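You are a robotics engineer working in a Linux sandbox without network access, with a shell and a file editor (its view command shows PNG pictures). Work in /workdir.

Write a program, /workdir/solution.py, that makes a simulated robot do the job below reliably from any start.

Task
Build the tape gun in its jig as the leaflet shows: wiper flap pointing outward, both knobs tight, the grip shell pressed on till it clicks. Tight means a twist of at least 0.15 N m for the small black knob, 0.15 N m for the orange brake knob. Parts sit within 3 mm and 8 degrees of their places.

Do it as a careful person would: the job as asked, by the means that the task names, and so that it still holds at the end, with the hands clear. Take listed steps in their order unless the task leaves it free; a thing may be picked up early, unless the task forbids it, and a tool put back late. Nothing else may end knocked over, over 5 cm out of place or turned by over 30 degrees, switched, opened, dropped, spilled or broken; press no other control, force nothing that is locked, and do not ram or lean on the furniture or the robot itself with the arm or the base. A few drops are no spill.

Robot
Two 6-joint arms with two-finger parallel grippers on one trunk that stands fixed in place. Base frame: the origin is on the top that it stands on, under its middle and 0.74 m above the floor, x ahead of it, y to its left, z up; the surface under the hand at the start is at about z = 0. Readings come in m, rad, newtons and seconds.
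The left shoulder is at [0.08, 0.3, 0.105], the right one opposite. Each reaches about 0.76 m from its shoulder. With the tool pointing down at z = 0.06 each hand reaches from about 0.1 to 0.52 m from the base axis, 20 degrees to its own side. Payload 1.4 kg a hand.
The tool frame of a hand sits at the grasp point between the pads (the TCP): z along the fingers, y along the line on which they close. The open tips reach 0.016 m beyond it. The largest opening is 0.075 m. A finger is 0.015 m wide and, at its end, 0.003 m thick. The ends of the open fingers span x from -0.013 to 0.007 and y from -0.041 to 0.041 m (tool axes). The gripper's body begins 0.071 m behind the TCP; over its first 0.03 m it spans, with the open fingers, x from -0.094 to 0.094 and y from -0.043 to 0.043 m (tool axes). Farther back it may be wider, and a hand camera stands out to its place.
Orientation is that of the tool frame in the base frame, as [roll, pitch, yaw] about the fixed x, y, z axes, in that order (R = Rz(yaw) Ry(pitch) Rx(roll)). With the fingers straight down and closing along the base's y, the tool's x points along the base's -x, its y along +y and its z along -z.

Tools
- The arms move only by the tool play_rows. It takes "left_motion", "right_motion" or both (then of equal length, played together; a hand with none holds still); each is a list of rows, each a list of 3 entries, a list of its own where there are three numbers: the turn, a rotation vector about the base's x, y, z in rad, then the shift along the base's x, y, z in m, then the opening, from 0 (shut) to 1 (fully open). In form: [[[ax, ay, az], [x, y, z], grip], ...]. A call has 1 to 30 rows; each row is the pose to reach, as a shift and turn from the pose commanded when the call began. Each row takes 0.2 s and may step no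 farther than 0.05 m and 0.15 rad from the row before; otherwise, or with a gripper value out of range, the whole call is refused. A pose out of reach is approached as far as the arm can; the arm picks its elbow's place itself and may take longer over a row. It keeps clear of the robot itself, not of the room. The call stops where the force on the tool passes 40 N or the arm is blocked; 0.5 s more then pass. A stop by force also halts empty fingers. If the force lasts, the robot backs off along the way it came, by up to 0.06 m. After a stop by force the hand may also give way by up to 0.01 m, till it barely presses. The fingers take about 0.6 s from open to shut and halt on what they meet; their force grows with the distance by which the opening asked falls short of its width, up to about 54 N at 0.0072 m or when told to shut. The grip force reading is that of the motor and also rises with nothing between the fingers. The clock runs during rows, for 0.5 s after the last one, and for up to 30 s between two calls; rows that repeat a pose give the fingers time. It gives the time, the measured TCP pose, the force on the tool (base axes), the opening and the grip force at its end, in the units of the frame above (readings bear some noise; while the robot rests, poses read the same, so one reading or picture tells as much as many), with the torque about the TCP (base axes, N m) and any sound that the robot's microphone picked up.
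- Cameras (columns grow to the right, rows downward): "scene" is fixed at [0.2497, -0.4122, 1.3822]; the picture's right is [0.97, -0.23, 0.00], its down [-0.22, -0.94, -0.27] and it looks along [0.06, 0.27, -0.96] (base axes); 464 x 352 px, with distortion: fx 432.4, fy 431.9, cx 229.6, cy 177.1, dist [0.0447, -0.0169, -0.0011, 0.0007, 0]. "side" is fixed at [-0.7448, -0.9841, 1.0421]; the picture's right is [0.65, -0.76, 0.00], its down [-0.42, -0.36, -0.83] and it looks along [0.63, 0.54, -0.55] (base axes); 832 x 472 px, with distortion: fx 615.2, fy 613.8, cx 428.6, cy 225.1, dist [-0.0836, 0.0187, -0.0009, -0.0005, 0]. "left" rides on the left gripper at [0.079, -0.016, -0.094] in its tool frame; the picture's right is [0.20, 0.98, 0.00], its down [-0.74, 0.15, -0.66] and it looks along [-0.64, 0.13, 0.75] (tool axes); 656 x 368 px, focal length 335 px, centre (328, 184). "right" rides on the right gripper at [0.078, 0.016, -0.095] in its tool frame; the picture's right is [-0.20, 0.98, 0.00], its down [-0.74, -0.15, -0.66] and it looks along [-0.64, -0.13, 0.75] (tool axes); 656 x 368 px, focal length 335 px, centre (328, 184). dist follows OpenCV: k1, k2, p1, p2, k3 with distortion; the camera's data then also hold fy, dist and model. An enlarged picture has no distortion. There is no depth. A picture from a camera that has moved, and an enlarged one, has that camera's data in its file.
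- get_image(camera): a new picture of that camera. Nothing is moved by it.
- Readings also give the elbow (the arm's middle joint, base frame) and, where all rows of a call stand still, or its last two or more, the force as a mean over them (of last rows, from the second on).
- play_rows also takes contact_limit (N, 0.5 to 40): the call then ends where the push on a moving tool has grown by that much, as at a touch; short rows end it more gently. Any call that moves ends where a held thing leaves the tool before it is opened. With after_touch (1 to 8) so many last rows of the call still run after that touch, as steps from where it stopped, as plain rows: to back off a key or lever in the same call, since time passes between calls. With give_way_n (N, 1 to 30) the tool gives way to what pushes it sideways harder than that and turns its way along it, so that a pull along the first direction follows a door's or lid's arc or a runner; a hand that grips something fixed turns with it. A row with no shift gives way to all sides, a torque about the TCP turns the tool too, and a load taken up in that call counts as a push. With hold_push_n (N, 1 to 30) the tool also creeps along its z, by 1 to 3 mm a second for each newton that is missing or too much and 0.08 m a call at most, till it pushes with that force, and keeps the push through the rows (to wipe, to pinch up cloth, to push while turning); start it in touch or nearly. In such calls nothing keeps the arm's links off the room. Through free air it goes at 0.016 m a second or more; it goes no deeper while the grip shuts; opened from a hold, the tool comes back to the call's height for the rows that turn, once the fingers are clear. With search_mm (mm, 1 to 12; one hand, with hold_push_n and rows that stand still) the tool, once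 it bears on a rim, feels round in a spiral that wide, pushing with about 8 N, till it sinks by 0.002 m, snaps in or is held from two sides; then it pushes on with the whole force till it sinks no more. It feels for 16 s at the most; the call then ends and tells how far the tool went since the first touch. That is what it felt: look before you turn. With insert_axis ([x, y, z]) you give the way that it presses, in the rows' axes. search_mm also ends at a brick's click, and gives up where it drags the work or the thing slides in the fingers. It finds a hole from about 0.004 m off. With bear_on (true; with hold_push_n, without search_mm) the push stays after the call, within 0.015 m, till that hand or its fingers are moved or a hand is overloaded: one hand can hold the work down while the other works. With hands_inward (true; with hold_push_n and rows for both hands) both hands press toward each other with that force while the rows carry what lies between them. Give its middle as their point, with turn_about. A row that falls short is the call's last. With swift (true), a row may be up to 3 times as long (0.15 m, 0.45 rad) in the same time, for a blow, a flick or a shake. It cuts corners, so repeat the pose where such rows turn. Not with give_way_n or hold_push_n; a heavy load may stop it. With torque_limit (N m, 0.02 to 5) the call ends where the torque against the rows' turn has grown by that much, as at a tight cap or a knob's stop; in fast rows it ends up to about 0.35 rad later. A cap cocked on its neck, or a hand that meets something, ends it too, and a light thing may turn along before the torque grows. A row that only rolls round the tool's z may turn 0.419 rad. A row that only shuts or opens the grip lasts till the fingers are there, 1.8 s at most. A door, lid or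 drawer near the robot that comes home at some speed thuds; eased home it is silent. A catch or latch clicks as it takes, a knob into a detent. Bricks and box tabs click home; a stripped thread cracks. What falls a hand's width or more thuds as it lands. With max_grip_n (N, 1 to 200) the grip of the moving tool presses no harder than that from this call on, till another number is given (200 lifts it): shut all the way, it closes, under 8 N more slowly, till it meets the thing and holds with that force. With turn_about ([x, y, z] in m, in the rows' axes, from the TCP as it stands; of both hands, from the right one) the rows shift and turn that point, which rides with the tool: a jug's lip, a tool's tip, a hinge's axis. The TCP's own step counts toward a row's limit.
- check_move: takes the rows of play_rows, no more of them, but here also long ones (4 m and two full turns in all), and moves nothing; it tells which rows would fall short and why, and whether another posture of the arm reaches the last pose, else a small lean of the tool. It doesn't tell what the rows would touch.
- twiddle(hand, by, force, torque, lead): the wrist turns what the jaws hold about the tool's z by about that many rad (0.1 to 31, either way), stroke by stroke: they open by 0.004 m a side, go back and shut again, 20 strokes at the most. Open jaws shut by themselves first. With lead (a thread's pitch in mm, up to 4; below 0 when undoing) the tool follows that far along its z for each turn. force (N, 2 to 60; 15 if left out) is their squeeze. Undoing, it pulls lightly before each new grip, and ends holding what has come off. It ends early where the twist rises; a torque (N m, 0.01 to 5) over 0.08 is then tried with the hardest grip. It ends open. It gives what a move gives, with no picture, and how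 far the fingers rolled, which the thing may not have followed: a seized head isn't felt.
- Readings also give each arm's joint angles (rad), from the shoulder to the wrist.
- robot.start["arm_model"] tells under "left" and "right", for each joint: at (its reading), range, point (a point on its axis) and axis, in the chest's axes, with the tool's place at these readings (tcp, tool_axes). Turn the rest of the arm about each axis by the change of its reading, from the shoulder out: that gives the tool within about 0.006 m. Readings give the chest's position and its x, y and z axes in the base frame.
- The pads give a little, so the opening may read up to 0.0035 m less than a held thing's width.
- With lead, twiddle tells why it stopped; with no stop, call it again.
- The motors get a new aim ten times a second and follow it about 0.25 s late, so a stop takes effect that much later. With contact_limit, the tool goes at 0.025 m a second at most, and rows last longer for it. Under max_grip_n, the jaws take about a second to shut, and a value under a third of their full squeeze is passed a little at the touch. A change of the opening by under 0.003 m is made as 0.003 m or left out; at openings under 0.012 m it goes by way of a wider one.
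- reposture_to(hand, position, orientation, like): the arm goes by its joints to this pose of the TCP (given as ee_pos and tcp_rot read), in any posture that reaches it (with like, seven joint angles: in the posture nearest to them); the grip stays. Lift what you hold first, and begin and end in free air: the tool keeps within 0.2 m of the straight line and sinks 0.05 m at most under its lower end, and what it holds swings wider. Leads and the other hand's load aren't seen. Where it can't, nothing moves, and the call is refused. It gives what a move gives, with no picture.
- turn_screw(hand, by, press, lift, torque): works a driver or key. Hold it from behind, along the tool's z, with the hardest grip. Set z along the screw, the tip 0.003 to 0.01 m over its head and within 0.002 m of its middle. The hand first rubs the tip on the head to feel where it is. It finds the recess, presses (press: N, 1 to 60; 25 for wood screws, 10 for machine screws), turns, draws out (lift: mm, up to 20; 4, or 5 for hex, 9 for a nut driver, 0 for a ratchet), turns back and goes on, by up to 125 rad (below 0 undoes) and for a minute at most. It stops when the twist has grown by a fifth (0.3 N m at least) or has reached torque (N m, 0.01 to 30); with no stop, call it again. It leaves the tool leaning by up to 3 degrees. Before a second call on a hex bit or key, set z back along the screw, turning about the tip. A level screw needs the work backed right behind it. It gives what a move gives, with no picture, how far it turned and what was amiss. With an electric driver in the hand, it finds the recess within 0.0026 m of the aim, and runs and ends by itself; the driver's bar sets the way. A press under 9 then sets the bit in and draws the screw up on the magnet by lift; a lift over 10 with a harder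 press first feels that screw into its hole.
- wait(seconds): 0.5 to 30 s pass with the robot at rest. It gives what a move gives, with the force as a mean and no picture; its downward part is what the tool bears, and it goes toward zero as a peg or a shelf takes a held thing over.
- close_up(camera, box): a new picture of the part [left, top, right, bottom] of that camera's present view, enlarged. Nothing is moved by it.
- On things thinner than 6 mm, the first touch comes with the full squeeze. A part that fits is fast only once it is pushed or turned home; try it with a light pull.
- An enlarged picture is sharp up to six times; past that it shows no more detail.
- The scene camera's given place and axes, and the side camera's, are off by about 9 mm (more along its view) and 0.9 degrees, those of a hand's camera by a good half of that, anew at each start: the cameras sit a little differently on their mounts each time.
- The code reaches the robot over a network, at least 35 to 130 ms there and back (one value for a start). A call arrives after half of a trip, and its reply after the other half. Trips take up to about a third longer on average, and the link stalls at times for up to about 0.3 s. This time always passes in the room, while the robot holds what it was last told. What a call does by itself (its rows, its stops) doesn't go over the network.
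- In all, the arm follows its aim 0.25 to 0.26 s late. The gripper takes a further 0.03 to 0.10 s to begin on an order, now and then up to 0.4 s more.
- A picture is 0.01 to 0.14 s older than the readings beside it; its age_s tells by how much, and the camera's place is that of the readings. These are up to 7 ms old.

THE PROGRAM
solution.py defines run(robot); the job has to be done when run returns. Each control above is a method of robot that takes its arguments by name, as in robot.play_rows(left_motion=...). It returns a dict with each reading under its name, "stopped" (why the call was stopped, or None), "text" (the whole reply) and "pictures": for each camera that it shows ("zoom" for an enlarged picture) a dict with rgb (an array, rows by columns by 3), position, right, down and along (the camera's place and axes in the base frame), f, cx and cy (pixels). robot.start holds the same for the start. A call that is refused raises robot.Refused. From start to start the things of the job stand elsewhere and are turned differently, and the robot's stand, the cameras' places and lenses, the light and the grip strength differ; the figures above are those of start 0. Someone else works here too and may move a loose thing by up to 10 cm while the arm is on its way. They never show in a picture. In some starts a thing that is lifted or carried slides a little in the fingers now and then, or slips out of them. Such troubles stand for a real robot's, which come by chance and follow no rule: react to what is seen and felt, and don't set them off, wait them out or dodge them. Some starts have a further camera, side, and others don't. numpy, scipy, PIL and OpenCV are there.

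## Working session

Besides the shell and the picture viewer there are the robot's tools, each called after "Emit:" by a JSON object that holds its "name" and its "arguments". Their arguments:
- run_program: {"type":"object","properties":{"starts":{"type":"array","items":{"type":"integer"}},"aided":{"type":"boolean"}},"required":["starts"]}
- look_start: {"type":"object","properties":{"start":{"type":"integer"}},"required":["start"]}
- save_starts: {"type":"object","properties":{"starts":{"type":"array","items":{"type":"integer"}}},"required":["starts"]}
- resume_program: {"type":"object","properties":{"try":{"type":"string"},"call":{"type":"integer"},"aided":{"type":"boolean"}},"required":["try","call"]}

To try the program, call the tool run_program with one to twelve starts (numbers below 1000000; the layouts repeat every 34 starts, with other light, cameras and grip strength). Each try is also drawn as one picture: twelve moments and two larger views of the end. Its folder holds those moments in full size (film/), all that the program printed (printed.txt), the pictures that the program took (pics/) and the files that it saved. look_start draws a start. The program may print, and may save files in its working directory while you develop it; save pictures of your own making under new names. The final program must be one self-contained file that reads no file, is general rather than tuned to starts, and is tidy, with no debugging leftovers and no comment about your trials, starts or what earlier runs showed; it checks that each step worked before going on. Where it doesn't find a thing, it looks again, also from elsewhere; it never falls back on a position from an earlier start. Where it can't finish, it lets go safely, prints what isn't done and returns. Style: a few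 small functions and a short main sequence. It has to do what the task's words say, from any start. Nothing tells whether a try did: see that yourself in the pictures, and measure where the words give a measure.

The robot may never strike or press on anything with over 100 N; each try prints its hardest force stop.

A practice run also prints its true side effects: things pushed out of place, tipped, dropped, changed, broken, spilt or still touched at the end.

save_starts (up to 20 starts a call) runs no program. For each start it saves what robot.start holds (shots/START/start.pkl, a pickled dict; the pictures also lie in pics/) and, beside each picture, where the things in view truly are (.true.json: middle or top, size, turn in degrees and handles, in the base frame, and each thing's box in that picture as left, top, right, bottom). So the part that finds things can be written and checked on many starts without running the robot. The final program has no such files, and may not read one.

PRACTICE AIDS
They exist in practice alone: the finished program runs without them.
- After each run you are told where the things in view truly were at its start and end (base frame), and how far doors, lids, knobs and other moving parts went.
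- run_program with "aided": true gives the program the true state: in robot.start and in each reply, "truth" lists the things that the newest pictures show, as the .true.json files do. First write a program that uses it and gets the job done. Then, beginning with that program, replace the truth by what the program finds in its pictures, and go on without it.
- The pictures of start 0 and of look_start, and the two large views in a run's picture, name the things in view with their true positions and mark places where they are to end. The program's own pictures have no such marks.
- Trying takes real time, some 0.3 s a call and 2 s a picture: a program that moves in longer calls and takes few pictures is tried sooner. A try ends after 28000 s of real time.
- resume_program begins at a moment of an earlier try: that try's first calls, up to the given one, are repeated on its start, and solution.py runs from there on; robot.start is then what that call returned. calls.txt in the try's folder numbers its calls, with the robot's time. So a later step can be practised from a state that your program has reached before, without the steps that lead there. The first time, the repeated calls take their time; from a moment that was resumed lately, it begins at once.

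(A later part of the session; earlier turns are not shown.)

```bash
cd /workdir && cat src/e_parts.py src/f_finding.py src/g_survey.py
```

```text
# ---------------------------------------------------------------- parts and room

Grasp = namedtuple('Grasp', 'T width cost seats')
TILTS, STEEP = range(-20, 51, 10), (-50, 50)


def grasps(point, width, depth, tilts=TILTS, yaws=(0,), cost=0., seats=True):
    """Tool poses in a part's frame that hold point (mm) so deep beyond the TCP, tilted about the closing line.

    Those that do not seat the part only serve to lay it down anew."""
    return [Grasp(aimed(np.array(point) / 1000, np.radians(yaw), np.radians(tilt)) @ shift(z=-depth / 1000),
                  width / 1000, cost + abs(tilt - 5) / 30, seats) for yaw in yaws for tilt in tilts]


class Part:
    def __init__(self, name, shape, colour, seat, top, turns, holds, flip=0):
        """In mm: its seat on the frame and the top of what it is slipped over. It looks alike in so many turns
        about its z, and also upside down where flip gives its height."""
        self.name, self.shape, self.colour, self.holds = name, shape, colour, holds
        self.seat, self.rise = shift(*np.array(seat) / 1000), (top - seat[2]) / 1000
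        self.round = turns > 6
        self.flips = [np.eye(4)] + [shift(z=flip / 1000) @ turn(x=np.pi)] * bool(flip)
        self.turns = [over @ turn(z=2 * np.pi * k / turns) for over in self.flips for k in range(turns)]
        self.skin = shape.skin(.005)
        self.T, self.seated = None, False


def roller_grasps(width):
    return grasps((0, 0, 28), width, 3) + grasps((0, 0, 38), width, 3, cost=.4) + grasps((0, 0, 38), width, 11, STEEP, seats=False)


def knob_grasps(width):
    return [grasp for tilt in TILTS for grasp in grasps((0, 0, 9.5 + abs(tilt) / 12), width, 9, (tilt,), (30,))]


def tape_gun_parts():
    """The parts in the order of the leaflet."""
    wiper = grasps((0, 0, 26), 16, 3, yaws=(0, 180)) + grasps((0, 0, 38), 16, 3, yaws=(0, 180), cost=.5)
    wiper += grasps((-14, 0, 36), 44, 12, STEEP, (90, -90), seats=False)
    return [
        Part('pressure roller', roller_shape(15), 'black', (-54, 38, 15), 76, 36, roller_grasps(30), 50),
        Part('guide roller', roller_shape(7.5), 'yellow', (-20, 26, 15), 76, 36, roller_grasps(15), 50),
        Part('wiper', wiper_shape(), 'red', (-60, 80, 15), 67, 1, wiper, 50),
        Part('cover', cover_shape(), 'green', (-40, 54, 67), 89, 1, grasps((0, 0, 5), 56, 11.5, yaws=(90, -90))),
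        Part('black knob', knob_shape(10.3, 11.5, 6.3, 3.2), 'black', (-26, 80, 75), 89, 6, knob_grasps(22)),
        Part('hub', hub_shape(), 'green', (41, 66, 15), 94, 36, grasps((0, 0, 30), 36.5, 4)),
        Part('tape roll', roll_shape(), 'amber', (41, 66, 18.5), 94, 36, grasps((0, 0, 28), 58, 4), 48),
        Part('retaining disc', disc_shape(), 'white', (41, 66, 67), 94, 36, grasps((0, 0, 9), 22, 10.5)),
        Part('orange knob', knob_shape(13.2, 14.5, 7.5, 4.25), 'orange', (41, 66, 80), 94, 6, knob_grasps(28)),
        Part('grip shell', shell_shape(), 'black', (36, -48, 40), 46, 2, grasps((0, 0, 9), 29, 9, yaws=(90,))),
    ]


REST = Shape().block(rect(-87, 117, 190, 258), 0, 8).block(rect(42, 49, 205, 243), 8, 16).block(rect(89, 96, 205, 243), 8, 16)
REST.block(circle(-59, 224, 4, 8), 8, 30).block(circle(-8, 224, 4, 8), 8, 30)
ROBOT = Shape().block(circle(0, 0, 50), 0, 900)
for side in SIDE.values():
    ROBOT.block(circle(60, 300 * side, 55), 0, 170).block(rect(20, 100, 300 * side - 105, 300 * side + 105), 0, 12)


class Relief:
    """A height map of all that stands on the table."""
    CELL, CORNER, MARGINS = .0015, np.array([-.45, -.9]), (.0015, .004, .008, .015)

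    def __init__(self, things):
        heights = np.zeros((1200, 1000), np.float32)
        solids = [apply(T, corners) for shape, T in things for corners in shape.solids]
        for corners in sorted(solids, key=lambda c: c[:, 2].max()):
            outline = cv2.convexHull(np.int32((corners[:, :2] - self.CORNER) / self.CELL * 16))
            cv2.fillConvexPoly(heights, outline, float(corners[:, 2].max()), shift=4)
        self.maps = []
        for margin in self.MARGINS:
            disc = cv2.getStructuringElement(cv2.MORPH_ELLIPSE, (2 * int(margin / self.CELL - .4) + 1,) * 2)
            grown = cv2.dilate(heights, disc)
            self.maps.append(np.where(grown > 0, grown + margin, 0))

    def room(self, points):
        """How many of the growing margins these points keep; 0 where they would touch something."""
        u, v = np.clip((points[:, :2] - self.CORNER) / self.CELL + .5, 0, (999, 1199)).astype(int).T
        for level, heights in enumerate(self.maps):
            if (points[:, 2] < heights[v, u]).any():
                return level
        return len(self.maps)


# ---------------------------------------------------------------- finding things by colour

# Shades as log(red / green), log(green / blue) and log(green), each less that of the table.
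SHADES = [('table', 0, 0, 0), ('table', 0, 0, -.35), ('wood', .07, .32, .25), ('wood', .07, .28, -.05),
          ('yellow', .12, .9, .2), ('yellow', .2, 1.2, -.3), ('orange', .22, .45, .1), ('orange', .28, .42, -.5),
          ('orange', .45, .6, -.1), ('orange', .6, .7, -.6), ('red', .9, 0, -.6), ('red', .7, 0, -1),
          ('green', -.75, -.05, .1), ('green', -.65, 0, -.6), ('white', -.08, -.18, .4), ('grey', -.13, -.23, -.15),
          ('black', -.05, -.15, -.7), ('black', -.02, -.08, -1.2)]
CODE = dict(table=0, wood=1, yellow=2, orange=4, red=8, green=16, white=32, grey=64, black=128)
CODE.update(amber=1 | 4, brass=1 | 2 | 4, dark=64 | 128, neutral=32 | 64 | 128, any=255)


def top_view(pictures):
    """One photo that looks straight down from the camera of these pictures, at a millimetre to the pixel.

    The later pictures are enlarged parts of the first, and are brought to its brightness."""
    x, y, z = pictures[0]['position']
    view = dict(position=(x, y, z), right=(0, -1, 0), down=(-1, 0, 0), along=(0, 0, -1), f=z * 1000,
                cx=(.8 - y) * 1000, cy=(.95 - x) * 1000)
    lens = lambda p: np.array([[p['f'], 0, p['cx'] - .5], [0, p['f'], p['cy'] - .5], [0, 0, 1]]) @ [p['right'], p['down'], p['along']]
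    warp = lambda p, image: cv2.warpPerspective(image, lens(view) @ np.linalg.inv(lens(p)), (1600, 1100))
    whole = warp(pictures[0], np.maximum(pictures[0]['rgb'], 1))
    view['rgb'] = whole.copy()
    for picture in pictures[1:]:
        tile, inside = warp(picture, picture['rgb']), warp(picture, np.full(picture['rgb'].shape[:2], 255, np.uint8)) == 255
        if inside.any():
            gain = np.median((whole[inside][::7] + 1.) / (tile[inside][::7] + 1.), axis=0)
            view['rgb'][inside] = np.clip(tile[inside] * gain, 1, 255)
    return Photo(view)


def colour_codes(rgb):
    """The code of each pixel's colour."""
    r, g, b = np.log(rgb + np.float32(12)).transpose(2, 0, 1)
    tones = np.dstack([r - g, g - b, .4 * g])
    tan = (abs(tones[..., 0] - .12) < .15) & (abs(tones[..., 1] - .35) < .2)
    tones -= np.median(tones[tan][::5], axis=0) if tan.any() else 0
    shades = np.float32([s[1:] for s in SHADES]) * np.float32([1, 1, .4])
    nearest = np.array([(row @ shades.T - (shades ** 2).sum(1) / 2).argmax(1) for row in tones])
    return np.uint8([CODE[s[0]] for s in SHADES])[nearest] * rgb.any(2)


def sketch(photo, shape, T, colour, border):
    """The colour codes that a shape at T would show, and the corner of this sketch in the photo."""
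    T = inv(photo.T) @ T
    faces = [(corners, colour) for corners in shape.solids]
    faces += [(corners, own) for corners, own in shape.patches if inv(T)[2, 3] > corners[0, 2]]
    faces = [(np.clip(photo.project(apply(T, corners)), -500, photo.size + 500), own) for corners, own in faces]
    corner = np.min([uv.min(0) for uv, _ in faces], axis=0).astype(int) - border
    size = np.max([uv.max(0) for uv, _ in faces], axis=0).astype(int) + border + 1 - corner
    codes = np.zeros(size[::-1], np.uint8)
    for uv, own in faces:
        cv2.fillConvexPoly(codes, cv2.convexHull(np.int32((uv - corner) * 16)), CODE[own], shift=4)
    return codes, corner


def window(image, corner, size):
    return cv2.warpAffine(image, np.float32([[1, 0, -corner[0]], [0, 1, -corner[1]]]), tuple(map(int, size)), flags=cv2.INTER_NEAREST)


def blank(photo, codes, shape, T, colour, margin):
    """Takes out of the codes what a known shape explains."""
    drawn, corner = sketch(photo, shape, T, colour, margin)
    for code in np.unique(drawn)[1:]:
        mask = cv2.dilate(np.uint8(drawn == code), np.ones((2 * margin + 1,) * 2, np.uint8))
        codes &= ~(window(mask, -corner, photo.size) * code)


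def likeness(photo, codes, shape, T, colour, span):
    """How well the colours fit the shape within span pixels of T, and where they fit best."""
    drawn, corner = sketch(photo, shape, T, colour, 6)
    seen = window(codes, corner - span, np.array(drawn.shape[::-1]) + 2 * span)
    grown = [cv2.dilate(np.uint8(drawn > 0), np.ones((k, k), np.uint8)) for k in (3, 11)]
    around = grown[1] - grown[0]
    areas = {code: (drawn == code).sum() for code in np.unique(drawn) if 0 < code < 255}
    score = 0
    for code, area in areas.items():
        pattern = (drawn == code) / np.sqrt(area) / np.sqrt(list(areas.values())).sum()
        pattern = pattern - (code == CODE[colour]) * around / around.sum()
        score = score + cv2.matchTemplate(np.float32(seen & code > 0), np.float32(pattern), cv2.TM_CCORR)
    v, u = np.array(np.unravel_index(score.argmax(), score.shape)) - span
    scale = 1 - apply(T, np.vstack(shape.solids))[:, 2].mean() / photo.T[2, 3]
    return score.max(), shift(-v * scale / 1000, -u * scale / 1000) @ T


def best_match(photo, codes, shape, colour, lies, floor=lambda p: 0.):
    """The score and the pose of the best likeness over all blobs of this colour; lies are the poses to try."""
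    blobs = cv2.morphologyEx(np.uint8(codes & CODE[colour] > 0), cv2.MORPH_OPEN, np.ones((2, 2), np.uint8))
    _, _, stats, middles = cv2.connectedComponentsWithStats(cv2.dilate(blobs, np.ones((5, 5), np.uint8)))
    corners = np.vstack(shape.solids)
    reach = np.ptp(corners, axis=0).max() * 1000
    best = 0., None
    for (_, _, width, height, area), uv in zip(stats[1:], middles[1:]):
        if not reach ** 2 / 16 < area < reach ** 2 * 6:
            continue
        ray = photo.T[:3, :3] @ np.r_[(uv - photo.centre) / photo.f, 1]
        level = lambda z: photo.T[:3, 3] + ray * (photo.T[2, 3] - z)
        for lie in lies:
            middle = apply(lie, corners.min(0) + np.ptp(corners, axis=0) / 2)
            z = floor(level(middle[2]))
            T = shift(*level(middle[2] + z) - middle) @ lie
            best = max(best, likeness(photo, codes, shape, T, colour, int(.35 * max(width, height, reach))), key=lambda m: m[0])
    return best


def refined(photo, shape, T):
    """The pose of a resting shape, moved along the table till its edges fit."""
    move = adjoint(pose(T[:3, :3]))
    trust = move.T @ weights(.01, .01, 1e-5, 1e-4, 1e-4, .2) @ move
    return photo.T @ fit([photo], shape, inv(photo.T) @ T, trust, WIDE[3:]).T


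def spun(lies, count, whole=2 * np.pi):
    return [turn(z=whole * k / count) @ lie for lie in lies for k in range(count)]


# ---------------------------------------------------------------- looking about

def scene_view(robot):
    """A top view of the table, put together from enlarged pictures of the scene camera."""
    pictures = [robot.get_image(camera='scene')['pictures']['scene']]
    size = np.tile(pictures[0]['rgb'].shape[1::-1], 2)
    for u in 0, .32, .64:
        for v in 0, .32, .64:
            box = (np.array([u, v, u + .36, v + .36]) * size).round().astype(int).tolist()
            pictures.append(robot.close_up(camera='scene', box=box)['pictures']['zoom'])
    keep_scene(pictures)  #DEV
    return top_view(pictures)


def find_leaflet(photo, codes):
    """The pose of the leaflet, the largest white thing; what lies outside the picture counts half as white."""
    white = np.uint8(codes == CODE['white'])
    outlines = cv2.findContours(cv2.morphologyEx(white, cv2.MORPH_CLOSE, np.ones((5, 5))), cv2.RETR_EXTERNAL, cv2.CHAIN_APPROX_SIMPLE)[0]
    sheet = np.uint8(np.indices(white.shape).sum(0) % 2 * ~photo.rgb.any(2) * CODE['white'])
    cv2.fillConvexPoly(sheet, cv2.convexHull(max(outlines, key=cv2.contourArea, default=np.zeros((1, 1, 2), np.int32))), CODE['white'])
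    score, T = best_match(photo, sheet, LEAFLET, 'white', [turn(z=a) for a in np.arange(-1.2, 1.21, .07)])
    note('leaflet', round(score, 2))  #DEV
    return refined(photo, LEAFLET, refined(photo, LEAFLET, T)) if score > .55 else None


def find_fixtures(cell, photo, codes):
    """Finds the leaflet and the jig where they are not yet known."""
    if cell.leaflet is None:
        cell.leaflet = find_leaflet(photo, codes)
    if cell.jig is None:
        score, T = best_match(photo, codes, JIG, 'dark', spun([np.eye(4)], 60))
        note('jig', round(score, 2))  #DEV
        if score > .6:
            cell.jig = cell.frame = refined(photo, JIG, refined(photo, JIG, T))
```

```bash
cd /workdir && cat src/g_cell.py src/h_steps.py
```

```text
# ---------------------------------------------------------------- the work place

Way = namedtuple('Way', 'cost T')
Plan = namedtuple('Plan', 'cost arm grasp source goal relay')
BACK = .045


class Cell:
    """The robot and what is known of the things before it."""

    def __init__(self, robot):
        self.robot = robot
        self.arms = [Arm(robot, hand) for hand in SIDE]
        self.parts = tape_gun_parts()
        self.jig = self.frame = self.leaflet = None

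    def seat(self, part):
        return self.frame @ part.seat

    def relief(self, without=None):
        things = [(ROBOT, np.eye(4))] + [(p.shape, p.T) for p in self.parts if p is not without and p.T is not None]
        if self.jig is not None:
            things += [(BASE, self.jig), (REST, self.jig), (FRAME, self.frame)]
        if self.leaflet is not None:
            things.append((STAND, self.leaflet))
        return Relief(things)

    def covers(self, arm, camera, without=None):
        """What may hide edges from the camera of this arm."""
        things = [(p.shape, inv(camera) @ p.T, .001) for p in self.parts if p is not without and p.T is not None]
        if arm.load and arm.load[0] is not without:
            things.append((arm.load[0].shape, inv(arm.mount()) @ arm.load[1], .003))
        return things + [arm.fingers()]


def raised(arm, T, z):
    """Joint angles with the tool lifted to the height z, tilted outward as far as the reach asks."""
    p = np.r_[T[:2, 3], max(z, T[2, 3])]
    out = (p - foot(arm.hand)) * (1, 1, 0)
    out /= np.linalg.norm(out)
    for k in range(24):
        lifted = pose(rot(np.cross(out, (0, 0, .05 * k))) @ T[:3, :3], p - out * .004 * k)
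        if arm.slack(lifted) > .02:
            return arm.joints(lifted)
    return arm.joints(T) if arm.slack(T) > -1 else arm.aim


def routes(arm, start, goal):
    """Lists of joint angles that lead from the present aim to the goal: low and direct ones first."""
    end = arm.joints(goal)
    for reach in None, .33, .26:
        for z in 0, .07, .1, .13, .16, .19, .22, .26:
            a, b = raised(arm, start, z), raised(arm, goal, z)
            over = [] if reach is None else [raised(arm, aimed(foot(arm.hand) + reach * np.r_[np.cos(q[0]), np.sin(q[0]), 0], q[0], .2), max(z, .13))
                                             for q in (a, b)]
            yield [arm.aim, a, *over, b, end]


def crowding(arm, corners, points, relief):
    """How much a route lacks of the room that it should keep, which is less near its ends."""
    ends, lack = [arm.tool(q) for q in (corners[0], corners[-1])], 0
    for a, b in zip(corners, corners[1:]):
        for t in np.linspace(0, 1, int(abs(b - a).max() / .025) + 2):
            T = arm.tool(a + (b - a) * t)
            away = min(np.linalg.norm((T - end)[:2, 3]) + .05 * angle(T, end) for end in ends)
            placed = apply(T, points)
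            room = relief.room(placed) * (placed[:, 2].min() > min(.012, away - .002))
            lack += max(0, min(4, 1 + int(away / .008)) - room) ** 2
    return lack


def drive(cell, arm, goal):
    """Takes the tool to the pose goal over all that is in the way, and no higher than needed."""
    if arm.slack(goal) < -.02:
        raise Trouble('a pose is out of the reach of the %s arm' % arm.hand)
    relief, points = cell.relief(), hand_points(arm.hand, arm.opening)
    if arm.load:
        points = np.vstack([points, apply(arm.load[1], arm.load[0].skin)])
    lack, corners = np.inf, None
    for route in routes(arm, arm.tool(arm.aim), goal):
        lack, corners = min((lack, corners), (crowding(arm, route, points, relief), route), key=lambda r: r[0])
        if not lack:
            break
    note('   travel lack', lack) if lack else None  #DEV
    legs = [arm.steps(a, b) + [b] for a, b in zip(corners, corners[1:]) if abs(b - a).max() > .004]
    reply = arm.play([q for leg in legs for q in leg] + [corners[-1]] * 2)
    arm.rests, arm.parked = 0, False
    if reply['stopped'] or distance(arm.tool(), goal) > .025:
        raise Trouble('the %s arm was held up on its way' % arm.hand)


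def park(cell, arm, yaw=1.45):
    if arm.parked != yaw:
        out = yaw * SIDE[arm.hand]
        drive(cell, arm, aimed(foot(arm.hand) + (.24 * np.cos(out), .24 * np.sin(out), .2), out, .2))
        arm.parked = yaw


def travel(cell, arm, goal):
    """Takes the tool to the pose goal, with the other arm out of the way."""
    for other in cell.arms:
        if other is not arm:
            park(cell, other)
    drive(cell, arm, goal)


def measure_mount(arm):
    """Finds the camera's true place on the hand from the outline of the open fingers."""
    shape, nominal, photo = finger_shape(arm.opening), inv(MOUNT[arm.hand]), arm.photo()
    T = max((photo.slide(shape, shift(z=dz) @ nominal, 40) for dz in np.linspace(-.015, .015, 7)), key=lambda s: s[0])[1]
    T = pose(nominal[:3, :3], T[:3, 3])
    found = fit([photo], shape, T, weights(*[.006] * 3, *[.007] * 3), (8, 6, 4, 3, 3, 2, 2), prior=nominal)
    arm.seen_mount = inv(found.T)
    arm.mount_weight = np.linalg.cholesky(np.linalg.inv(np.linalg.inv(found.information + np.eye(6)) + PLAY / 4)).T
    arm.errors[:6] = untwist(nominal @ arm.seen_mount)
    note('mount', arm.hand, round(found.share, 2), (arm.errors[:6] * 1000).round(1))  #DEV
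    return found.share > .5


def sight_jig(cell, arm, photo, span=0):
    """Corrects the arm by a photo of the jig; span is how many pixels it may be off. Tells whether it was seen."""
    camera = arm.camera()
    covers, expected = cell.covers(arm, camera), inv(camera) @ cell.frame
    T = expected
    if span:
        rolls = np.linspace(-.09, .09, 7) if span > 40 else [0]
        T = max((photo.slide(JIG, turn(z=a) @ expected, span, covers) for a in rolls), key=lambda s: s[0])[1]
    loose = weights(*[.01] * 3, *[.03] * 3)
    found = fit([photo], JIG, T, loose, WIDE if span else WIDE[2:], covers)
    if found.share < .35 or found.count < 60:
        note('   jig not seen', found.share, found.count)  #DEV
        return False
    move = adjoint(arm.mount() @ found.T)
    before = arm.tool()  #DEV
    arm.learn(cell.frame @ inv(found.T), move @ np.linalg.inv(found.information / 4 + loose) @ move.T)
    keep('jig', photo, JIG, found, covers, d=(arm.tool() - before)[:3, 3])  #DEV
    return True


def calibration_poses(cell, arm, count):
    """Tool poses from which the hand camera sees the jig, with the joints as different as can be."""
    relief, points, random = cell.relief(), hand_points(arm.hand, JAWS), np.random.default_rng(0)
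    middle = apply(cell.jig, np.array([0, .03, .03]))
    out = middle - foot(arm.hand)
    choices = []
    for _ in range(700):
        yaw = np.arctan2(out[1], out[0]) + random.uniform(-1.7, 1.7)
        T = aimed(middle, yaw, random.uniform(-.3, .6), random.uniform(-.25, .25))
        camera = T @ arm.mount()
        T[:3, 3] += middle - apply(camera, np.r_[random.uniform(-.05, .05), random.uniform(-.04, .02), random.uniform(.24, .45)])
        if T[2, 3] > .1 and arm.slack(T) > .12 and relief.room(apply(T @ shift(z=.025), points)) == 4:
            choices.append((T, np.r_[arm.joints(T), 6 * T[:3, 3]]))
    picked = [min(choices, key=lambda c: abs(c[1][5]) + 10 * abs(np.linalg.norm(c[0][:3, 3] - middle) - .2))]
    while len(picked) < count:
        picked.append(max(choices, key=lambda c: min(np.linalg.norm(c[1] - p[1]) for p in picked)))
    tour = picked[:1]
    while len(tour) < count:
        tour.append(min((p for p in picked if all(p is not t for t in tour)), key=lambda p: np.linalg.norm(p[1] - tour[-1][1])))
    return [T for T, _ in tour]


def calibrate(cell, arm):
    for T in calibration_poses(cell, arm, 10):
        if arm.slack(T) > 0:
            travel(cell, arm, T)
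            sight_jig(cell, arm, arm.photo(), 80 if len(arm.views) < 4 else 30)
    if len(arm.views) < 5:
        raise Trouble('the %s hand camera does not find the jig' % arm.hand)


# ---------------------------------------------------------------- planning

def gape(grasp, spare):
    return min(JAWS, grasp.width + 2 * spare)


def best_way(arm, part, grasp, place, relief, rise=0.):
    """The cheapest tool pose for this grasp of the part at place, over the part's like poses; None if there is none.

    With a rise, the part is to be lowered from that far above."""
    ways = []
    for spin in part.turns:
        T = place @ spin @ grasp.T
        slack = arm.slack(T) if T[2, 2] < -.5 and abs(T[2, 1]) < .3 else -1
        if slack > .05:
            slack = min(slack, arm.slack(T @ shift(z=-BACK)) + .02, arm.slack(shift(z=rise + .012) @ T))
        if slack > .05:
            ways.append(Way(.15 * arm.joints(T)[5] ** 2 + 8 * max(0, .2 - slack), T))
    points, best = hand_points(arm.hand, gape(grasp, .004 if rise else .007)), None
    for way in sorted(ways, key=lambda w: w.cost):
        if best and best.cost < way.cost:
            break
        placed = apply(way.T, points)
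        room = min(relief.room(placed - way.T[:3, 2] * back) for back in (0, BACK / 2, BACK)) * (placed[:, 2].min() > 0)
        cost = way.cost + (np.inf, 2., .6, .15, 0.)[room]
        if room and (best is None or cost < best.cost):
            best = Way(cost, way.T)
    return best


def options(cell, part, place, relief, rise=0., among=None):
    """The arms and grasps that can hold the part at place, each with its best way; costs add to those of among."""
    among = [(arm, grasp, Way(grasp.cost, None)) for arm in cell.arms for grasp in part.holds] if among is None else among
    found = [(arm, grasp, best_way(arm, part, grasp, place, relief, rise), before) for arm, grasp, before in among]
    return [(arm, grasp, Way(way.cost + before.cost, (way.T, before.T))) for arm, grasp, way, before in found if way]


def relay_places(cell, part, relief, arms):
    """Free places on the table where the part can be stood, the handiest for these arms first."""
    known = [p.T[:2, 3] for p in cell.parts if p.T is not None] + [foot(hand)[:2] for hand in SIDE]
    table = ConvexHull(known + list(apply(cell.jig, at(rect(-.12, .15, -.2, .3), 0))[:, :2])).equations
    radius = np.linalg.norm(part.skin[:, :2], axis=1).max() + .005
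    around = at(np.vstack([circle(0, 0, radius * k, 36) for k in (0, .3, .6, .8, 1)]), .001)
    spots = [np.array([x, y, 0]) for x in np.arange(.1, .56, .02) for y in np.arange(-.5, .51, .02)]
    spots = [p for p in spots if (table[:, :2] @ p[:2] + table[:, 2]).max() < 0 and relief.room(around + p) == 4]
    spots.sort(key=lambda p: sum(min(abs(np.linalg.norm(p - foot(arm.hand)) - .33) for arm in group) for group in arms)
               + .1 * np.linalg.norm(p - part.T[:3, 3]))
    apart = []
    for p in spots:
        if all(np.linalg.norm(p - other) > .05 for other in apart):
            apart.append(p)
            yield [pose(p=p) @ turn(z=a) for a in np.arange(0, 2 * np.pi / len(part.turns) * len(part.flips), .27)]


def make_plan(cell, part):
    """How to take the part to its seat, or else to a place on the table from where that can be done."""
    relief, cheapest = cell.relief(part), lambda found: min(found, key=lambda o: o[2].cost, default=None)
    seating = options(cell, part, cell.seat(part), relief, part.rise,
                      [(arm, grasp, Way(grasp.cost, None)) for arm in cell.arms for grasp in part.holds if grasp.seats])
    plans, direct = [], cheapest(options(cell, part, part.T, relief, 0, seating))
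    if direct:
        arm, grasp, (cost, (source, (goal, _))) = direct
        plans.append(Plan(cost, arm, grasp, source, goal, None))
    taking = options(cell, part, part.T, relief) if seating and (not direct or direct[2].cost > 4) else []
    for tried, places in enumerate(relay_places(cell, part, relief, [{o[0] for o in seating}, {o[0] for o in taking}]) if taking else ()):
        if tried > (5 if plans else 40):
            break
        for place in places:
            second = cheapest(options(cell, part, place, relief, 0, seating))
            first = second and cheapest(options(cell, part, place, relief, .001, taking))
            if first:
                arm, grasp, (cost, (goal, (source, _))) = first
                plans.append(Plan(cost + second[2].cost + 1, arm, grasp, source, goal, place))
    if not plans:
        raise Trouble('no grasp takes the %s to its place' % part.name)
    return min(plans, key=lambda p: p.cost)


# ---------------------------------------------------------------- handling

def measure_part(cell, arm, part, photo):
    """Refines the pose of a part that rests near its known place; tells whether it is there."""
    camera = arm.camera()
    covers, expected = cell.covers(arm, camera, part), inv(camera) @ part.T
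    trust = weights(.01, .01, .003, .01, .01, .001 if part.round else .2)
    if part.name == 'cover':
        trust = weights(.01, .01, .005, .1, .03, .2)
    starts = [expected @ turn(x=a) for a in ((-.17, 0, .17) if part.name == 'cover' else (0,))]
    found = max((fit([photo], part.shape, photo.slide(part.shape, T, 30, covers)[1], trust, WIDE[2:], covers) for T in starts), key=lambda f: f.share)
    zoom = arm.close_up(photo, apply(found.T, part.skin))
    found = fit([photo, zoom], part.shape, found.T, trust, NARROW, covers, prior=expected if part.name != 'cover' else None)
    keep(part.name, zoom, part.shape, found, covers, d=(camera @ found.T - part.T)[:3, 3])  #DEV
    if found.share > .4:
        part.T = camera @ found.T
    return found.share > .4


def like_pose(part, place, held, near):
    """The tool pose nearest to near that holds the part (at held in the tool) in one of its like poses at place."""
    place = min((place @ over for over in part.flips), key=lambda T: -T[:3, 2] @ (near @ held)[:3, 2])
    if part.round:
        R = place[:3, :3].T @ near[:3, :3] @ held[:3, :3]
        return place @ turn(z=np.arctan2(R[1, 0] - R[0, 1], R[0, 0] + R[1, 1])) @ inv(held)
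    return min((place @ spin @ inv(held) for spin in part.turns), key=lambda T: angle(T, near))


def pick(cell, part, plan):
    arm, grasp = plan.arm, plan.grasp
    arm.jaws(JAWS)
    travel(cell, arm, plan.source @ shift(z=-BACK))
    if not measure_part(cell, arm, part, arm.photo()):
        raise Trouble('the %s is not where it was' % part.name)
    T = like_pose(part, part.T, inv(grasp.T), plan.source)
    arm.jaws(gape(grasp, .007))
    arm.settle(T @ shift(z=-.02))
    note('   pre', mm(untwist(inv(T @ shift(z=-.02)) @ arm.tool())))  #DEV
    arm.move(T, .005)
    note('   at', mm(untwist(inv(T) @ arm.tool())), arm.force)  #DEV
    arm.settle(T, .012, 12)
    note('   settled', mm(untwist(inv(T) @ arm.tool())), arm.force)  #DEV
    arm.jaws(0, max_grip_n=200)
    note('   shut', mm(arm.opening), _state['last'][arm.hand + '_grasp_force'], mm(untwist(inv(T) @ arm.tool())), arm.force)  #DEV
    if abs(arm.opening - grasp.width + .0015) > .004:
        raise Trouble('the fingers missed the %s' % part.name)
    held = inv(arm.tool()) @ part.T
    arm.load = part, held
    part.T = None
    arm.move(shift(z=.015) @ arm.tool(arm.aim), .005)


def measure_load(cell, arm, photo):
    """Measures how the part sits in the fingers."""
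    part, held = arm.load
    view = inv(arm.mount())
    covers, expected = [arm.fingers()], view @ held
    move = adjoint(held)
    trust = move.T @ weights(.003, .001, .003, .01, .06, .01) @ move + weights(9, 9, 9, 9, 9, .001 if part.round else 9)
    zoom = arm.close_up(photo, apply(expected, part.skin))
    found = fit([photo], part.shape, photo.slide(part.shape, expected, 12, covers)[1], trust, WIDE[2:], covers, prior=expected)
    found = fit([photo, zoom], part.shape, found.T, trust, NARROW, covers, prior=expected)
    keep('held', zoom, part.shape, found, covers, d=untwist(inv(view) @ found.T @ inv(held)))  #DEV
    if found.share > .4:
        arm.load = part, inv(view) @ found.T
    return found.share > .4


def align(cell, part, plan):
    """Brings the held part just over its post; gives the tool's pose with the part seated."""
    arm = plan.arm
    for k in range(4):
        photo = arm.photo()
        if not measure_load(cell, arm, photo):
            raise Trouble('the %s is not in the fingers' % part.name)
        sight_jig(cell, arm, photo, 0 if k else 20)
        seated = like_pose(part, cell.seat(part), arm.load[1], plan.goal)
        off = (arm.tool() @ arm.load[1] - seated @ arm.load[1])[:2, 3]
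        note('   off', mm(off), 'tool', mm(untwist(inv(shift(z=part.rise + .004) @ seated) @ arm.tool())), truth_of(part, cell))  #DEV
        if k and np.linalg.norm(off) < .001 and angle(seated, arm.tool()) < .015:
            break
        arm.settle(shift(z=part.rise + .004) @ seated)
    return seated


def lower(arm, seated, top, bottom=0.):
    """Works the held part down its post from the height top; gives the height at which it stays."""
    height = lambda: arm.tool()[2, 3] - seated[2, 3]
    arm.wiggle(shift(z=max(top - .009, bottom - .005)) @ seated, .003, 20)
    note('   in', mm(untwist(inv(seated) @ arm.tool())), mm(height()), arm.force)  #DEV
    while height() > bottom + .003:
        before = height()
        for radius in 0, .0045, .006:
            goal = shift(z=max(before - (.009 if radius else .016), bottom - .006)) @ seated
            arm.wiggle(goal, radius, 30 if radius else 12)
            note('   down', radius, mm(untwist(inv(seated) @ arm.tool())), mm(height()), arm.force)  #DEV
            if height() < max(before - .004, bottom + .003):
                break
        else:
            break
    return height()


def let_go(cell, arm, grasp, spare):
    """Opens the fingers, once they no longer pull or push, and draws them back."""
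    part, held = arm.load
    arm.settle(arm.tool(), .012, 10)
    arm.jaws(gape(grasp, spare))
    part.T, arm.load = arm.tool() @ held, None
    arm.move(arm.tool(arm.aim) @ shift(z=-BACK))


def put_down(cell, part, plan):
    arm = plan.arm
    travel(cell, arm, shift(z=.015) @ plan.goal)
    if not measure_load(cell, arm, arm.photo()):
        raise Trouble('the %s is not in the fingers' % part.name)
    T = like_pose(part, plan.relay, arm.load[1], plan.goal)
    arm.settle(shift(z=.008) @ T)
    arm.wiggle(shift(z=-.005) @ T, 0, 16)
    note('   put', mm(untwist(inv(T) @ arm.tool())), arm.force)  #DEV
    let_go(cell, arm, plan.grasp, .007)
    part.T = plan.relay


def put_on(cell, part, plan):
    arm = plan.arm
    travel(cell, arm, shift(z=part.rise + .01) @ like_pose(part, cell.seat(part), arm.load[1], plan.goal))
    for _ in range(4):
        seated = align(cell, part, plan)
        checkpoint(cell, 'hover ' + part.name)  #DEV
        if lower(arm, seated, part.rise) < .004:
            break
        arm.move(shift(z=part.rise + .008) @ seated, .005)
    else:
        raise Trouble('the %s does not go on' % part.name)
    let_go(cell, arm, plan.grasp, .004)
    part.T = cell.seat(part)


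def knob_arc(cell, part):
    """The arm and the tool poses for the best clockwise stroke on a knob."""
    relief, best = cell.relief(part), (0, None, None)
    for arm in cell.arms:
        for grasp in part.holds:
            points, arc = hand_points(arm.hand, gape(grasp, .006)), []
            for a in np.arange(0, 11, .12):
                T = cell.seat(part) @ turn(z=-a) @ grasp.T
                free = min(arm.slack(T), arm.slack(shift(z=.025) @ T)) > .08 and relief.room(apply(T, points)) > 0
                arc = arc + [T] if free else []
                best = max(best, (len(arc) / (1 + grasp.cost), arm, arc), key=lambda b: b[0])
    if best[1] is None or len(best[2]) < 6:
        raise Trouble('there is no room to turn the %s' % part.name)
    return best[1:]


def stroke(arm, arc, width, pace):
    """Takes a new grip at the start of the arc and follows it; gives the turn made and whether the knob held."""
    here = min(range(len(arc)), key=lambda i: angle(arc[i], arm.tool()))
    arm.play(arm.straight(arc[here]) + [arm.joints(T) for T in arc[here::-1]])
    arm.settle(arc[0], .016, 10)
    arm.jaws(0, max_grip_n=40)
    if abs(arm.opening - width) > .004:
        raise Trouble('the fingers missed the knob')
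    rows = [arm.joints(a @ twist(untwist(inv(a) @ b) * t)) for a, b in zip(arc, arc[1:]) for t in np.arange(1, pace + 1) / pace]
    reply = arm.play(rows[:30], torque_limit=.25)
    made = min(range(len(arc)), key=lambda i: angle(arc[i], arm.tool())) * .12
    note('   stroke %.2f' % made, mm(arm.opening), reply[arm.hand + '_moment'], arm.force, mm(untwist(inv(arc[round(made / .12)]) @ arm.tool())))  #DEV
    arm.jaws(width + .012)
    return made, bool(reply['stopped']) or reply[arm.hand + '_moment'][2] > .25
```

```bash
cd /workdir && cat dev/harness.py dev/offline.py dev/t.py dev/x4.py dev/x6.py dev/edit.py
```

```text
# ---------------------------------------------------------------- dev harness
import json as _json, pickle as _pickle, os as _os, sys as _sys, time as _time, traceback as _tb
np.set_printoptions(precision=4, suppress=True, linewidth=170)
_sys.path.insert(0, '/workdir/dev')
from truth import NS
exec(open('/workdir/dev/drawing.py').read())
_log = open('log.txt', 'w'); _state = dict(n=0, k=0, truth={}, t0=_time.time())
def note(*a): print('[%d]' % _state['n'], *a, file=_log, flush=True)
def keep(tag, photo, shape, found, covers=(), **kw):
    _state['k'] += 1
    note('   fit', _state['k'], tag, 'share %.2f n %d' % (found.share, found.count), *['%s %s' % (k, (np.array(v) * 1000).round(1)) for k, v in kw.items()])
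    _os.makedirs('fits', exist_ok=True)
    _pickle.dump(dict(tag=tag, png=cv2.imencode('.png', photo.rgb)[1], f=photo.f, centre=photo.centre, zoom=photo.zoom, T=found.T, share=found.share, covers=[(c.solids, T, g) for c, T, g in covers], kw=kw), open('fits/%03d.pkl' % _state['k'], 'wb'))
    cv2.imwrite('fits/%03d.jpg' % _state['k'], draw(photo, shape, found.T, covers, k=1.5)[::-1, ::-1, ::-1])
class Logged:
    def __init__(s, robot):
        s.r = robot; s.start = robot.start; s.Refused = robot.Refused; s.f = open('log.jsonl', 'w'); s.w('start', {}, robot.start)
    def w(s, name, kw, r):
        for t in r.get('truth', []): _state['truth'][t['name']] = t
        d = {k: v for k, v in r.items() if k not in ('pictures', 'arm_model')}
        _state['last'] = d
        if 'left_opening' in d: _state['reading'] = d
        s.f.write(_json.dumps({'n': _state['n'], 'call': name, 'kw': kw, 'r': d}, default=lambda o: o.tolist() if hasattr(o, 'tolist') else str(o)) + '\n'); s.f.flush()
    def __getattr__(s, name):
        def f(**kw):
            _state['n'] += 1
            r = getattr(s.r, name)(**kw); s.w(name, kw, r); return r
        return f
def _start():
    return _os.getcwd().split('start')[-1].split('_')[0]
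def checkpoint(cell, tag):
    d = dict(n=_state['n'], arms=[{k: v for k, v in a.__dict__.items() if k not in ('robot', 'load')} for a in cell.arms],
             loads=[a.load and (a.load[0].name,) + tuple(a.load[1:]) for a in cell.arms],
             parts=[(p.T, p.seated) for p in cell.parts], cell={k: v for k, v in cell.__dict__.items() if k not in ('robot', 'arms', 'parts')})
    _pickle.dump(d, open('ck_%s.pkl' % tag.replace(' ', '_'), 'wb')); note('checkpoint', tag, 'real %.0f' % (_time.time() - _state['t0']))
def restore(cell, path):
    d = _pickle.load(open(path, 'rb')); _state['n'] = d['n']; cell.__dict__.update(d['cell'])
    for p, (T, s) in zip(cell.parts, d['parts']): p.T, p.seated = T, s
    for a, v, l in zip(cell.arms, d['arms'], d['loads']):
        a.rests = 0; a.parked = False; a.__dict__.update(v); a.load = l and ([p for p in cell.parts if p.name == l[0]][0],) + tuple(l[1:])
def from_truth(cell):
    from truth import truth
    T = truth(int(_start()))
    cell.jig = cell.frame = true_pose(T['frame']); cell.leaflet = true_pose(T['leaflet']) if 'leaflet' in T else None
    for p in cell.parts: p.T = true_pose(T[NS[TN[p.name]]])
def mm(x): return (np.array(x) * 1000).round(1)
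def truth_of(part, cell):
    t = _state['truth'].get(TN[part.name])
    if t is None: return ''
    f = _state['truth'].get('tape gun frame')
    return 'true %s yaw %s tilt %s' % (mm((inv(true_pose(f)) @ true_pose(t) - part.seat)[:3, 3]), t['yaw'], t['tilt']) if f else ''
def said(r): return [l for l in r['text'].split('\n') if not l.startswith(('left_', 'right_', 'chest'))]
def keep_scene(pictures):
    _state['scenes'] = _state.get('scenes', 0) + 1
    ps = [dict({k: v for k, v in p.items() if k != 'rgb'}, png=cv2.imencode('.png', p['rgb'])[1]) for p in pictures]
    _pickle.dump(dict(tiles=ps, last=_state['last'], reading=_state.get('reading')), open('scene%d.pkl' % _state['scenes'], 'wb'))
exec(open('/workdir/dev/lib.py').read())
class Fake:
    def __init__(s,st): s.start=pickle.load(open(f'/workdir/shots/{st}/start.pkl','rb'))
def fake_cell(st):
    cell=Cell(Fake(st));T=truth(st)
    cell.jig=cell.frame=true_pose(T['frame']) if 'frame' in T else shift(.396,.192)@turn(z=-np.pi/4)
    cell.leaflet=true_pose(T['leaflet']) if 'leaflet' in T else None
    for p in cell.parts: p.T=true_pose(T[NS[TN[p.name]]])
    return cell
def load_scene(run,k=1):
    d=pickle.load(open(run+'/scene%d.pkl'%k,'rb'))
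    for p in d['tiles']: p['rgb']=cv2.imdecode(p['png'],1)
    f=Fake.__new__(Fake);f.start=d['reading']
    return top_view(d['tiles']),Cell(f)
def shot_scene(st):
    c=fake_cell(st);p=dict(c.robot.start['pictures']['scene'])
    K=np.array([[p['f'],0,p['cx']-.5],[0,p['fy'],p['cy']-.5],[0,0,1]]);K2=K.copy();K2[1,1]=p['f']
    p['rgb']=cv2.undistort(p['rgb'],K,np.array(p['dist']),None,K2)
    return top_view([p]),[a.q for a in c.arms]
def mkphoto(d):
    p=Photo(dict(rgb=cv2.imdecode(d['png'],1),f=d['f'],cx=d['centre'][0]+.5,cy=d['centre'][1]+.5,right=(1,0,0),down=(0,1,0),along=(0,0,1),position=(0,0,0)));p.zoom=d['zoom'];return p
def hovers(name=None):
    for f in sorted(glob.glob('/workdir/runs/025_*/hover.pkl')):
        for h in pickle.load(open(f,'rb')):
            if name in (None,h['name']): h['run']=f.split('/')[-2];yield h
exec(open('/workdir/dev/offline.py').read())
import time
out=[]
def note(*a): out.append(float("%.2f"%a[1]))
for st in (0,1,10,13,21,27,28,30,32,34,35,38,5,11):
    t=time.time();out=[]
    ph,q=shot_scene(st);tr=fake_cell(st);cell=Cell(tr.robot);codes=colour_codes(ph.rgb)
    for a in cell.arms: blank(ph,codes,a.body(),np.eye(4),'neutral',12)
    blank(ph,codes,ROBOT,np.eye(4),'neutral',20)
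    find_fixtures(cell,ph,codes)
    f=lambda A,B: None if A is None or B is None else (untwist(inv(A)@B)[[0,1,5]]*1000).round()
    print(st,out,f(tr.jig,cell.jig),f(None if tr.leaflet is None else inv(tr.jig)@tr.leaflet,None if cell.jig is None or cell.leaflet is None else inv(cell.jig)@cell.leaflet),round(time.time()-t,1))
def run(robot):
    robot=Logged(robot);cell=Cell(robot);restore(cell,'/workdir/runs/022_start10/ck_retaining_disc.pkl')
    part=cell.parts[8];plan=make_plan(cell,part);note(part.name,plan.arm.hand,plan.cost,plan.relay is not None)
    pick(cell,part,plan);arm=plan.arm
    travel(cell, arm, shift(z=part.rise + .01) @ like_pose(part, cell.seat(part), arm.load[1], plan.goal))
    seated=align(cell,part,plan);lower(arm,seated,part.rise,.006);let_go(cell,arm,plan.grasp,.005);part.T=cell.seat(part);arm.photo();note(truth_of(part,cell))
    checkpoint(cell,'oknob on')
    part.holds=part.holds[5:6]
    arm,arc=knob_arc(cell,part);note(arm.hand,len(arc),arc[0][:3,2]);arc=arc[:31]
    arm.jaws(.04);travel(cell,arm,shift(z=.025)@arc[0]);sight_jig(cell,arm,arm.photo(),20);arm.settle(shift(z=.015)@arc[0]);arm.move(arc[0],.005)
    slow=False
    for k in range(30):
        made,held=stroke(arm,arc[:6] if slow else arc,.028,4 if slow else 1);arm.photo();note(k,truth_of(part,cell))
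        if held and slow: break
        slow=held
    arm.move(shift(z=.025)@arm.tool(arm.aim))
    checkpoint(cell,'oknob')
    part=cell.parts[9];plan=make_plan(cell,part);note(part.name,plan.arm.hand,plan.cost,plan.relay is not None)
    pick(cell,part,plan);arm=plan.arm
    travel(cell, arm, shift(z=part.rise + .01) @ like_pose(part, cell.seat(part), arm.load[1], plan.goal))
    seated=align(cell,part,plan);checkpoint(cell,'hover shell');lower(arm,seated,part.rise,.0);arm.photo();note(truth_of(part,cell));checkpoint(cell,'shell on')
def run(robot):
    cell=Cell(robot)
    for arm in cell.arms:
        arm.play(arm.steps(arm.aim,raised(arm,arm.tool(),.19)));park(cell,arm)
    arm=cell.arms[0];drive(cell,arm,aimed((.28,.15,.14),-.6,.1))
    rng=np.random.default_rng(0);out=[];S=forward('left',arm.aim)
    while len(out)<500:
        p=np.array([rng.uniform(.03,.26),rng.uniform(-.3,.5),rng.uniform(.02,.16)]);d=p-foot('left')
        if min(np.linalg.norm(p[:2]-c) for c in ([0,0],[.06,.3],[.06,-.3]))>.2: continue
        T=aimed(p,np.arctan2(d[1],d[0])+rng.uniform(-2,2),rng.uniform(-.5,.8))
        q=inverse('left',T)
        if q is None or min((q-LOWEST).min(),(HIGHEST-q).min())<.04: continue
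        rows=[]
        for t in .5,.8,1:
            U=forward('left',arm.aim+(q-arm.aim)*t);rows.append([rotvec(U[:3,:3]@S[:3,:3].T).tolist(),(U[:3,3]-S[:3,3]).tolist(),1.])
        r=robot.check_move(left_motion=rows);out.append((T,q,{k:v for k,v in r.items() if k!='pictures'}))
    _pickle.dump((out,arm.aim,cell.arms[1].q),open('probe.pkl','wb'))
def sub(f,a,b):
    f='/workdir/'+f;s=open(f).read();assert s.count(a)>=1,(f,a);open(f,'w').write(s.replace(a,b))
def cut(f,a,b,new):
    """replace from the start of a up to (not including) b; b=None: to the end"""
    f='/workdir/'+f;s=open(f).read();i=s.index(a);j=len(s) if b is None else s.index(b,i+1);open(f,'w').write(s[:i]+new+s[j:])
```

```bash
cd /workdir && cat dev/lib.py dev/truth.py dev/drawing.py dev/util.py dev/x5.py dev/guard.py; python3 -c "
import json
print(json.dumps(json.load(open('shots/0/pics/000_scene.true.json')) if False else '',indent=0))"; ls shots/0 shots/0/* | head -30; ls runs
```

```text
import sys,glob;sys.path.insert(0,'/workdir/dev')
from util import *
from truth import truth,NS
def note(*a): print(*a)
def keep(*a,**k): pass
for _f in sorted(glob.glob('/workdir/src/[a-y]_*.py')): exec(compile(open(_f).read(),_f,'exec'))
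exec(open('/workdir/dev/drawing.py').read())
import json,glob,numpy as np
NS={"tape gun frame":'frame',"pressure roller":'proller',"guide roller":'groller',"tape wiper":'wiper',"roller cover":'cover',"small black knob":'bknob',"tape hub":'hub',"small tape roll":'roll',"retaining disc":'disc',"orange brake knob":'oknob',"grip shell":'shell',"tape gun leaflet":'leaflet'}
def truth(s):
    T={}
    for f in sorted(glob.glob(f'/workdir/shots/{s%34}/pics/*.true.json')):
        for t in json.load(open(f))['things']: T[NS[t['name']]]=t
    return T
if __name__=='__main__':
  for s in range(34):
    T=truth(s)
    out=[]
    for n in list(NS.values())[:-1]:
        if n not in T: out.append('-');continue
        c=np.array(T[n]['centre'][:2])
        l=np.linalg.norm(c-[.06,.3]);r=np.linalg.norm(c-[.06,-.3])
        out.append(f"{n[:4]} {l*100:2.0f}/{r*100:2.0f}")
    print(f'{s:2d}',' '.join(out),[(n,t['tilt']) for n,t in T.items() if t['tilt']], T['cover']['centre'][2])
def draw(photo,shape,T,covers=(),img=None,k=2):
    img=cv2.resize(photo.rgb,None,fx=k,fy=k,interpolation=cv2.INTER_CUBIC) if img is None else img
    P,uv,n=photo.outline(shape,T,covers)
    if len(uv):
        z=photo.zoom**.5;d,w=photo.nearest_edges(uv,n,2*z)
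        for p,a,b in zip(uv,d,w):
            cv2.circle(img,tuple((((p+.5)*k-.5)*16).round().astype(int).tolist()),14,(0,255,0) if b>.4 and abs(a)<z else (255,0,255),-1,cv2.LINE_AA,4)
    return img
TN=dict(zip(['pressure roller','guide roller','wiper','cover','black knob','hub','tape roll','retaining disc','orange knob','grip shell'],
 ["pressure roller","guide roller","tape wiper","roller cover","small black knob","tape hub","small tape roll","retaining disc","orange brake knob","grip shell"]))
def true_pose(t):
    T=pose(p=t['centre'])@turn(z=np.radians(t['yaw']))
    if 'leaflet' in t['name']: return T@turn(z=np.pi/2)@shift(-.0965,0,-.1325)
    if 'frame' in t['name']: return T@shift(z=-t['centre'][2])
    if t['tilt']>45: T=T@turn(x=np.pi/2)
    return T@shift(.014 if 'wiper' in t['name'] else 0,0,-t['size'][2]/2)
import json,glob,os,sys,pickle
import numpy as np,cv2
from PIL import Image
np.set_printoptions(precision=4,suppress=True,linewidth=170)
def loadpic(path):
    p=json.load(open(path[:-4]+'.json'));p['rgb']=np.array(Image.open(path).convert('RGB'));return p
def loadlog(run):
    log=[json.loads(l) for l in open(run+'/log.jsonl')]
    fs=sorted((f for f in glob.glob(run+'/pics/*.png') if not os.path.basename(f).startswith('000')),key=lambda f:int(os.path.basename(f).split('_')[0]))
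    for e,f in zip([e for e in log if e['call'] in('get_image','close_up')],fs): e['file']=f
    return log
def backproject(p,uv,z):
    d=np.array(p['along'])+np.array(p['right'])*(uv[0]-p['cx'])/p['f']+np.array(p['down'])*(uv[1]-p['cy'])/p['f']
    o=np.array(p['position']);return o+d*(z-o[2])/d[2]
def sheet(ims,out,cols=3,scale=1.0):
    if scale!=1: ims=[cv2.resize(i,None,fx=scale,fy=scale,interpolation=cv2.INTER_AREA if scale<1 else cv2.INTER_CUBIC) for i in ims]
    w=max(i.shape[1] for i in ims);h=max(i.shape[0] for i in ims)
    rows=(len(ims)+cols-1)//cols
    W=np.zeros((h*rows,w*min(cols,len(ims)),3),np.uint8)
    for k,i in enumerate(ims): W[(k//cols)*h:(k//cols)*h+i.shape[0],(k%cols)*w:(k%cols)*w+i.shape[1]]=i
    Image.fromarray(W).save(out)
def run(robot):
    robot=Logged(robot);cell=Cell(robot)
    for arm in cell.arms:
        arm.play(arm.steps(arm.aim,raised(arm,arm.tool(),.19)));park(cell,arm);measure_mount(arm)
    ph=scene_view(robot)
    from truth import truth
    T=truth(int(_start()))
    cell.jig=cell.frame=true_pose(T['frame'])
    cell.leaflet=true_pose(T['leaflet']) if 'leaflet' in T else find_leaflet(ph,colour_codes(ph.rgb))
    for p in cell.parts: p.T=true_pose(T[NS[TN[p.name]]])
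    for arm in cell.arms:
        calibrate(cell,arm);note(arm.hand,mm(arm.errors))
    checkpoint(cell,'cal');out=[]
    for part in cell.parts:
        found=options(cell,part,part.T,cell.relief(part))
        if not found: continue
        arm,grasp,way=min(found,key=lambda o:o[2].cost+(o[0].parked>0)*2)
        try: travel(cell,arm,way.T[0]@shift(z=-BACK))
        except Trouble as e: note(e);continue
        photo=arm.photo();camera=arm.camera();zoom=arm.close_up(photo,apply(inv(camera)@part.T,part.skin*1.5-part.skin.mean(0)*.5))
        out.append(dict(name=part.name,hand=arm.hand,camera=camera,T=part.T,mount=arm.mount(),opening=arm.opening,others=[(p.name,p.T) for p in cell.parts],photos=[dict(png=cv2.imencode('.png',p.rgb)[1],f=p.f,centre=p.centre,zoom=p.zoom,T=p.T) for p in (photo,zoom)]))
    _pickle.dump(out,open('hover.pkl','wb'));print(len(out),round(_time.time()-_state['t0']))
exec(open('/workdir/dev/offline.py').read())
out,q0,q1=pickle.load(open('runs/026_start10/probe.pkl','rb'))
D=[("meet" in r['text'],T,q,r['text']) for T,q,r in out if ('meet' in r['text'] and 'another' not in r['text']) or 'every' in r['text']]
D=[d for d in D if d[2][0]>-1.9 and d[1][1,3]>-.1]
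pts=hand_points('left',.075);P=[apply(T,pts) for b,T,q,t in D];bad=np.array([d[0] for d in D])
def model(x):
    r1,h1,r2,h2,r3,h3,px,py=x
    R=Shape().block(circle(0,0,r1),0,h1).block(circle(0,0,r2),0,h2)
    for z in range(100,600,25): R.block(circle(-.36*(z-100),0,22,12),0,z+25)
    for s in 1,-1: R.block(circle(60,300*s,r3),0,h3).block(rect(60-px,60+px,300*s-py,300*s+py),0,12)
    return R
for x in [(52,45,40,115,55,170,40,105),(55,60,50,125,60,170,40,105),(55,60,50,125,70,170,40,105),(55,60,50,125,80,120,40,105),(55,60,50,125,80,170,40,105),(55,60,50,125,60,300,40,105)]:
    rel=Relief([(model(x),np.eye(4))]);room=np.array([rel.room(p) for p in P]);near=np.array([np.linalg.norm(d[1][:2,3])<np.linalg.norm(d[1][:2,3]-(.06,.3)) for d in D])
    print(x,[[(int((bad&(room==k)&s).sum()),int((~bad&(room==k)&s).sum())) for k in range(5)] for s in (near,~near)])
F=np.array([[b,np.linalg.norm(T[:2,3]-(.06,.3))*1000,T[2,3]*1000,*(q[1:]*100)] for (b,T,q,t),n in zip(D,near) if not n]);np.set_printoptions(precision=0)
for c,name in (1,'radius'),(4,'q3'),(3,'q2'):
    S=F[np.argsort(F[:,c])];print(name,' '.join('%d%s'%(r[c],'X' if r[0] else '') for r in S[::2]))
""
shots/0/start.pkl

shots/0:
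pics
start.pkl

shots/0/pics:
000_left.json
000_left.png
000_left.true.json
000_right.json
000_right.png
000_right.true.json
000_scene.json
000_scene.png
000_scene.true.json
000_side.json
000_side.png
000_side.true.json
003_start10
004_start12
005_start10
006_start1
006_start10
007_start10
008_start10
009_start1
009_start10
010_start10
011_start10
012_start10
013_start10
014_start10
015_start10
016_start10
017_start10
018_start10
019_start10
020_start10
021_start10
022_start10
023_start10
024_start37
024_start46
025_start35
025_start36
025_start38
025_start40
025_start47
025_start51
025_start52
025_start54
025_start62
025_start67
026_start10
```

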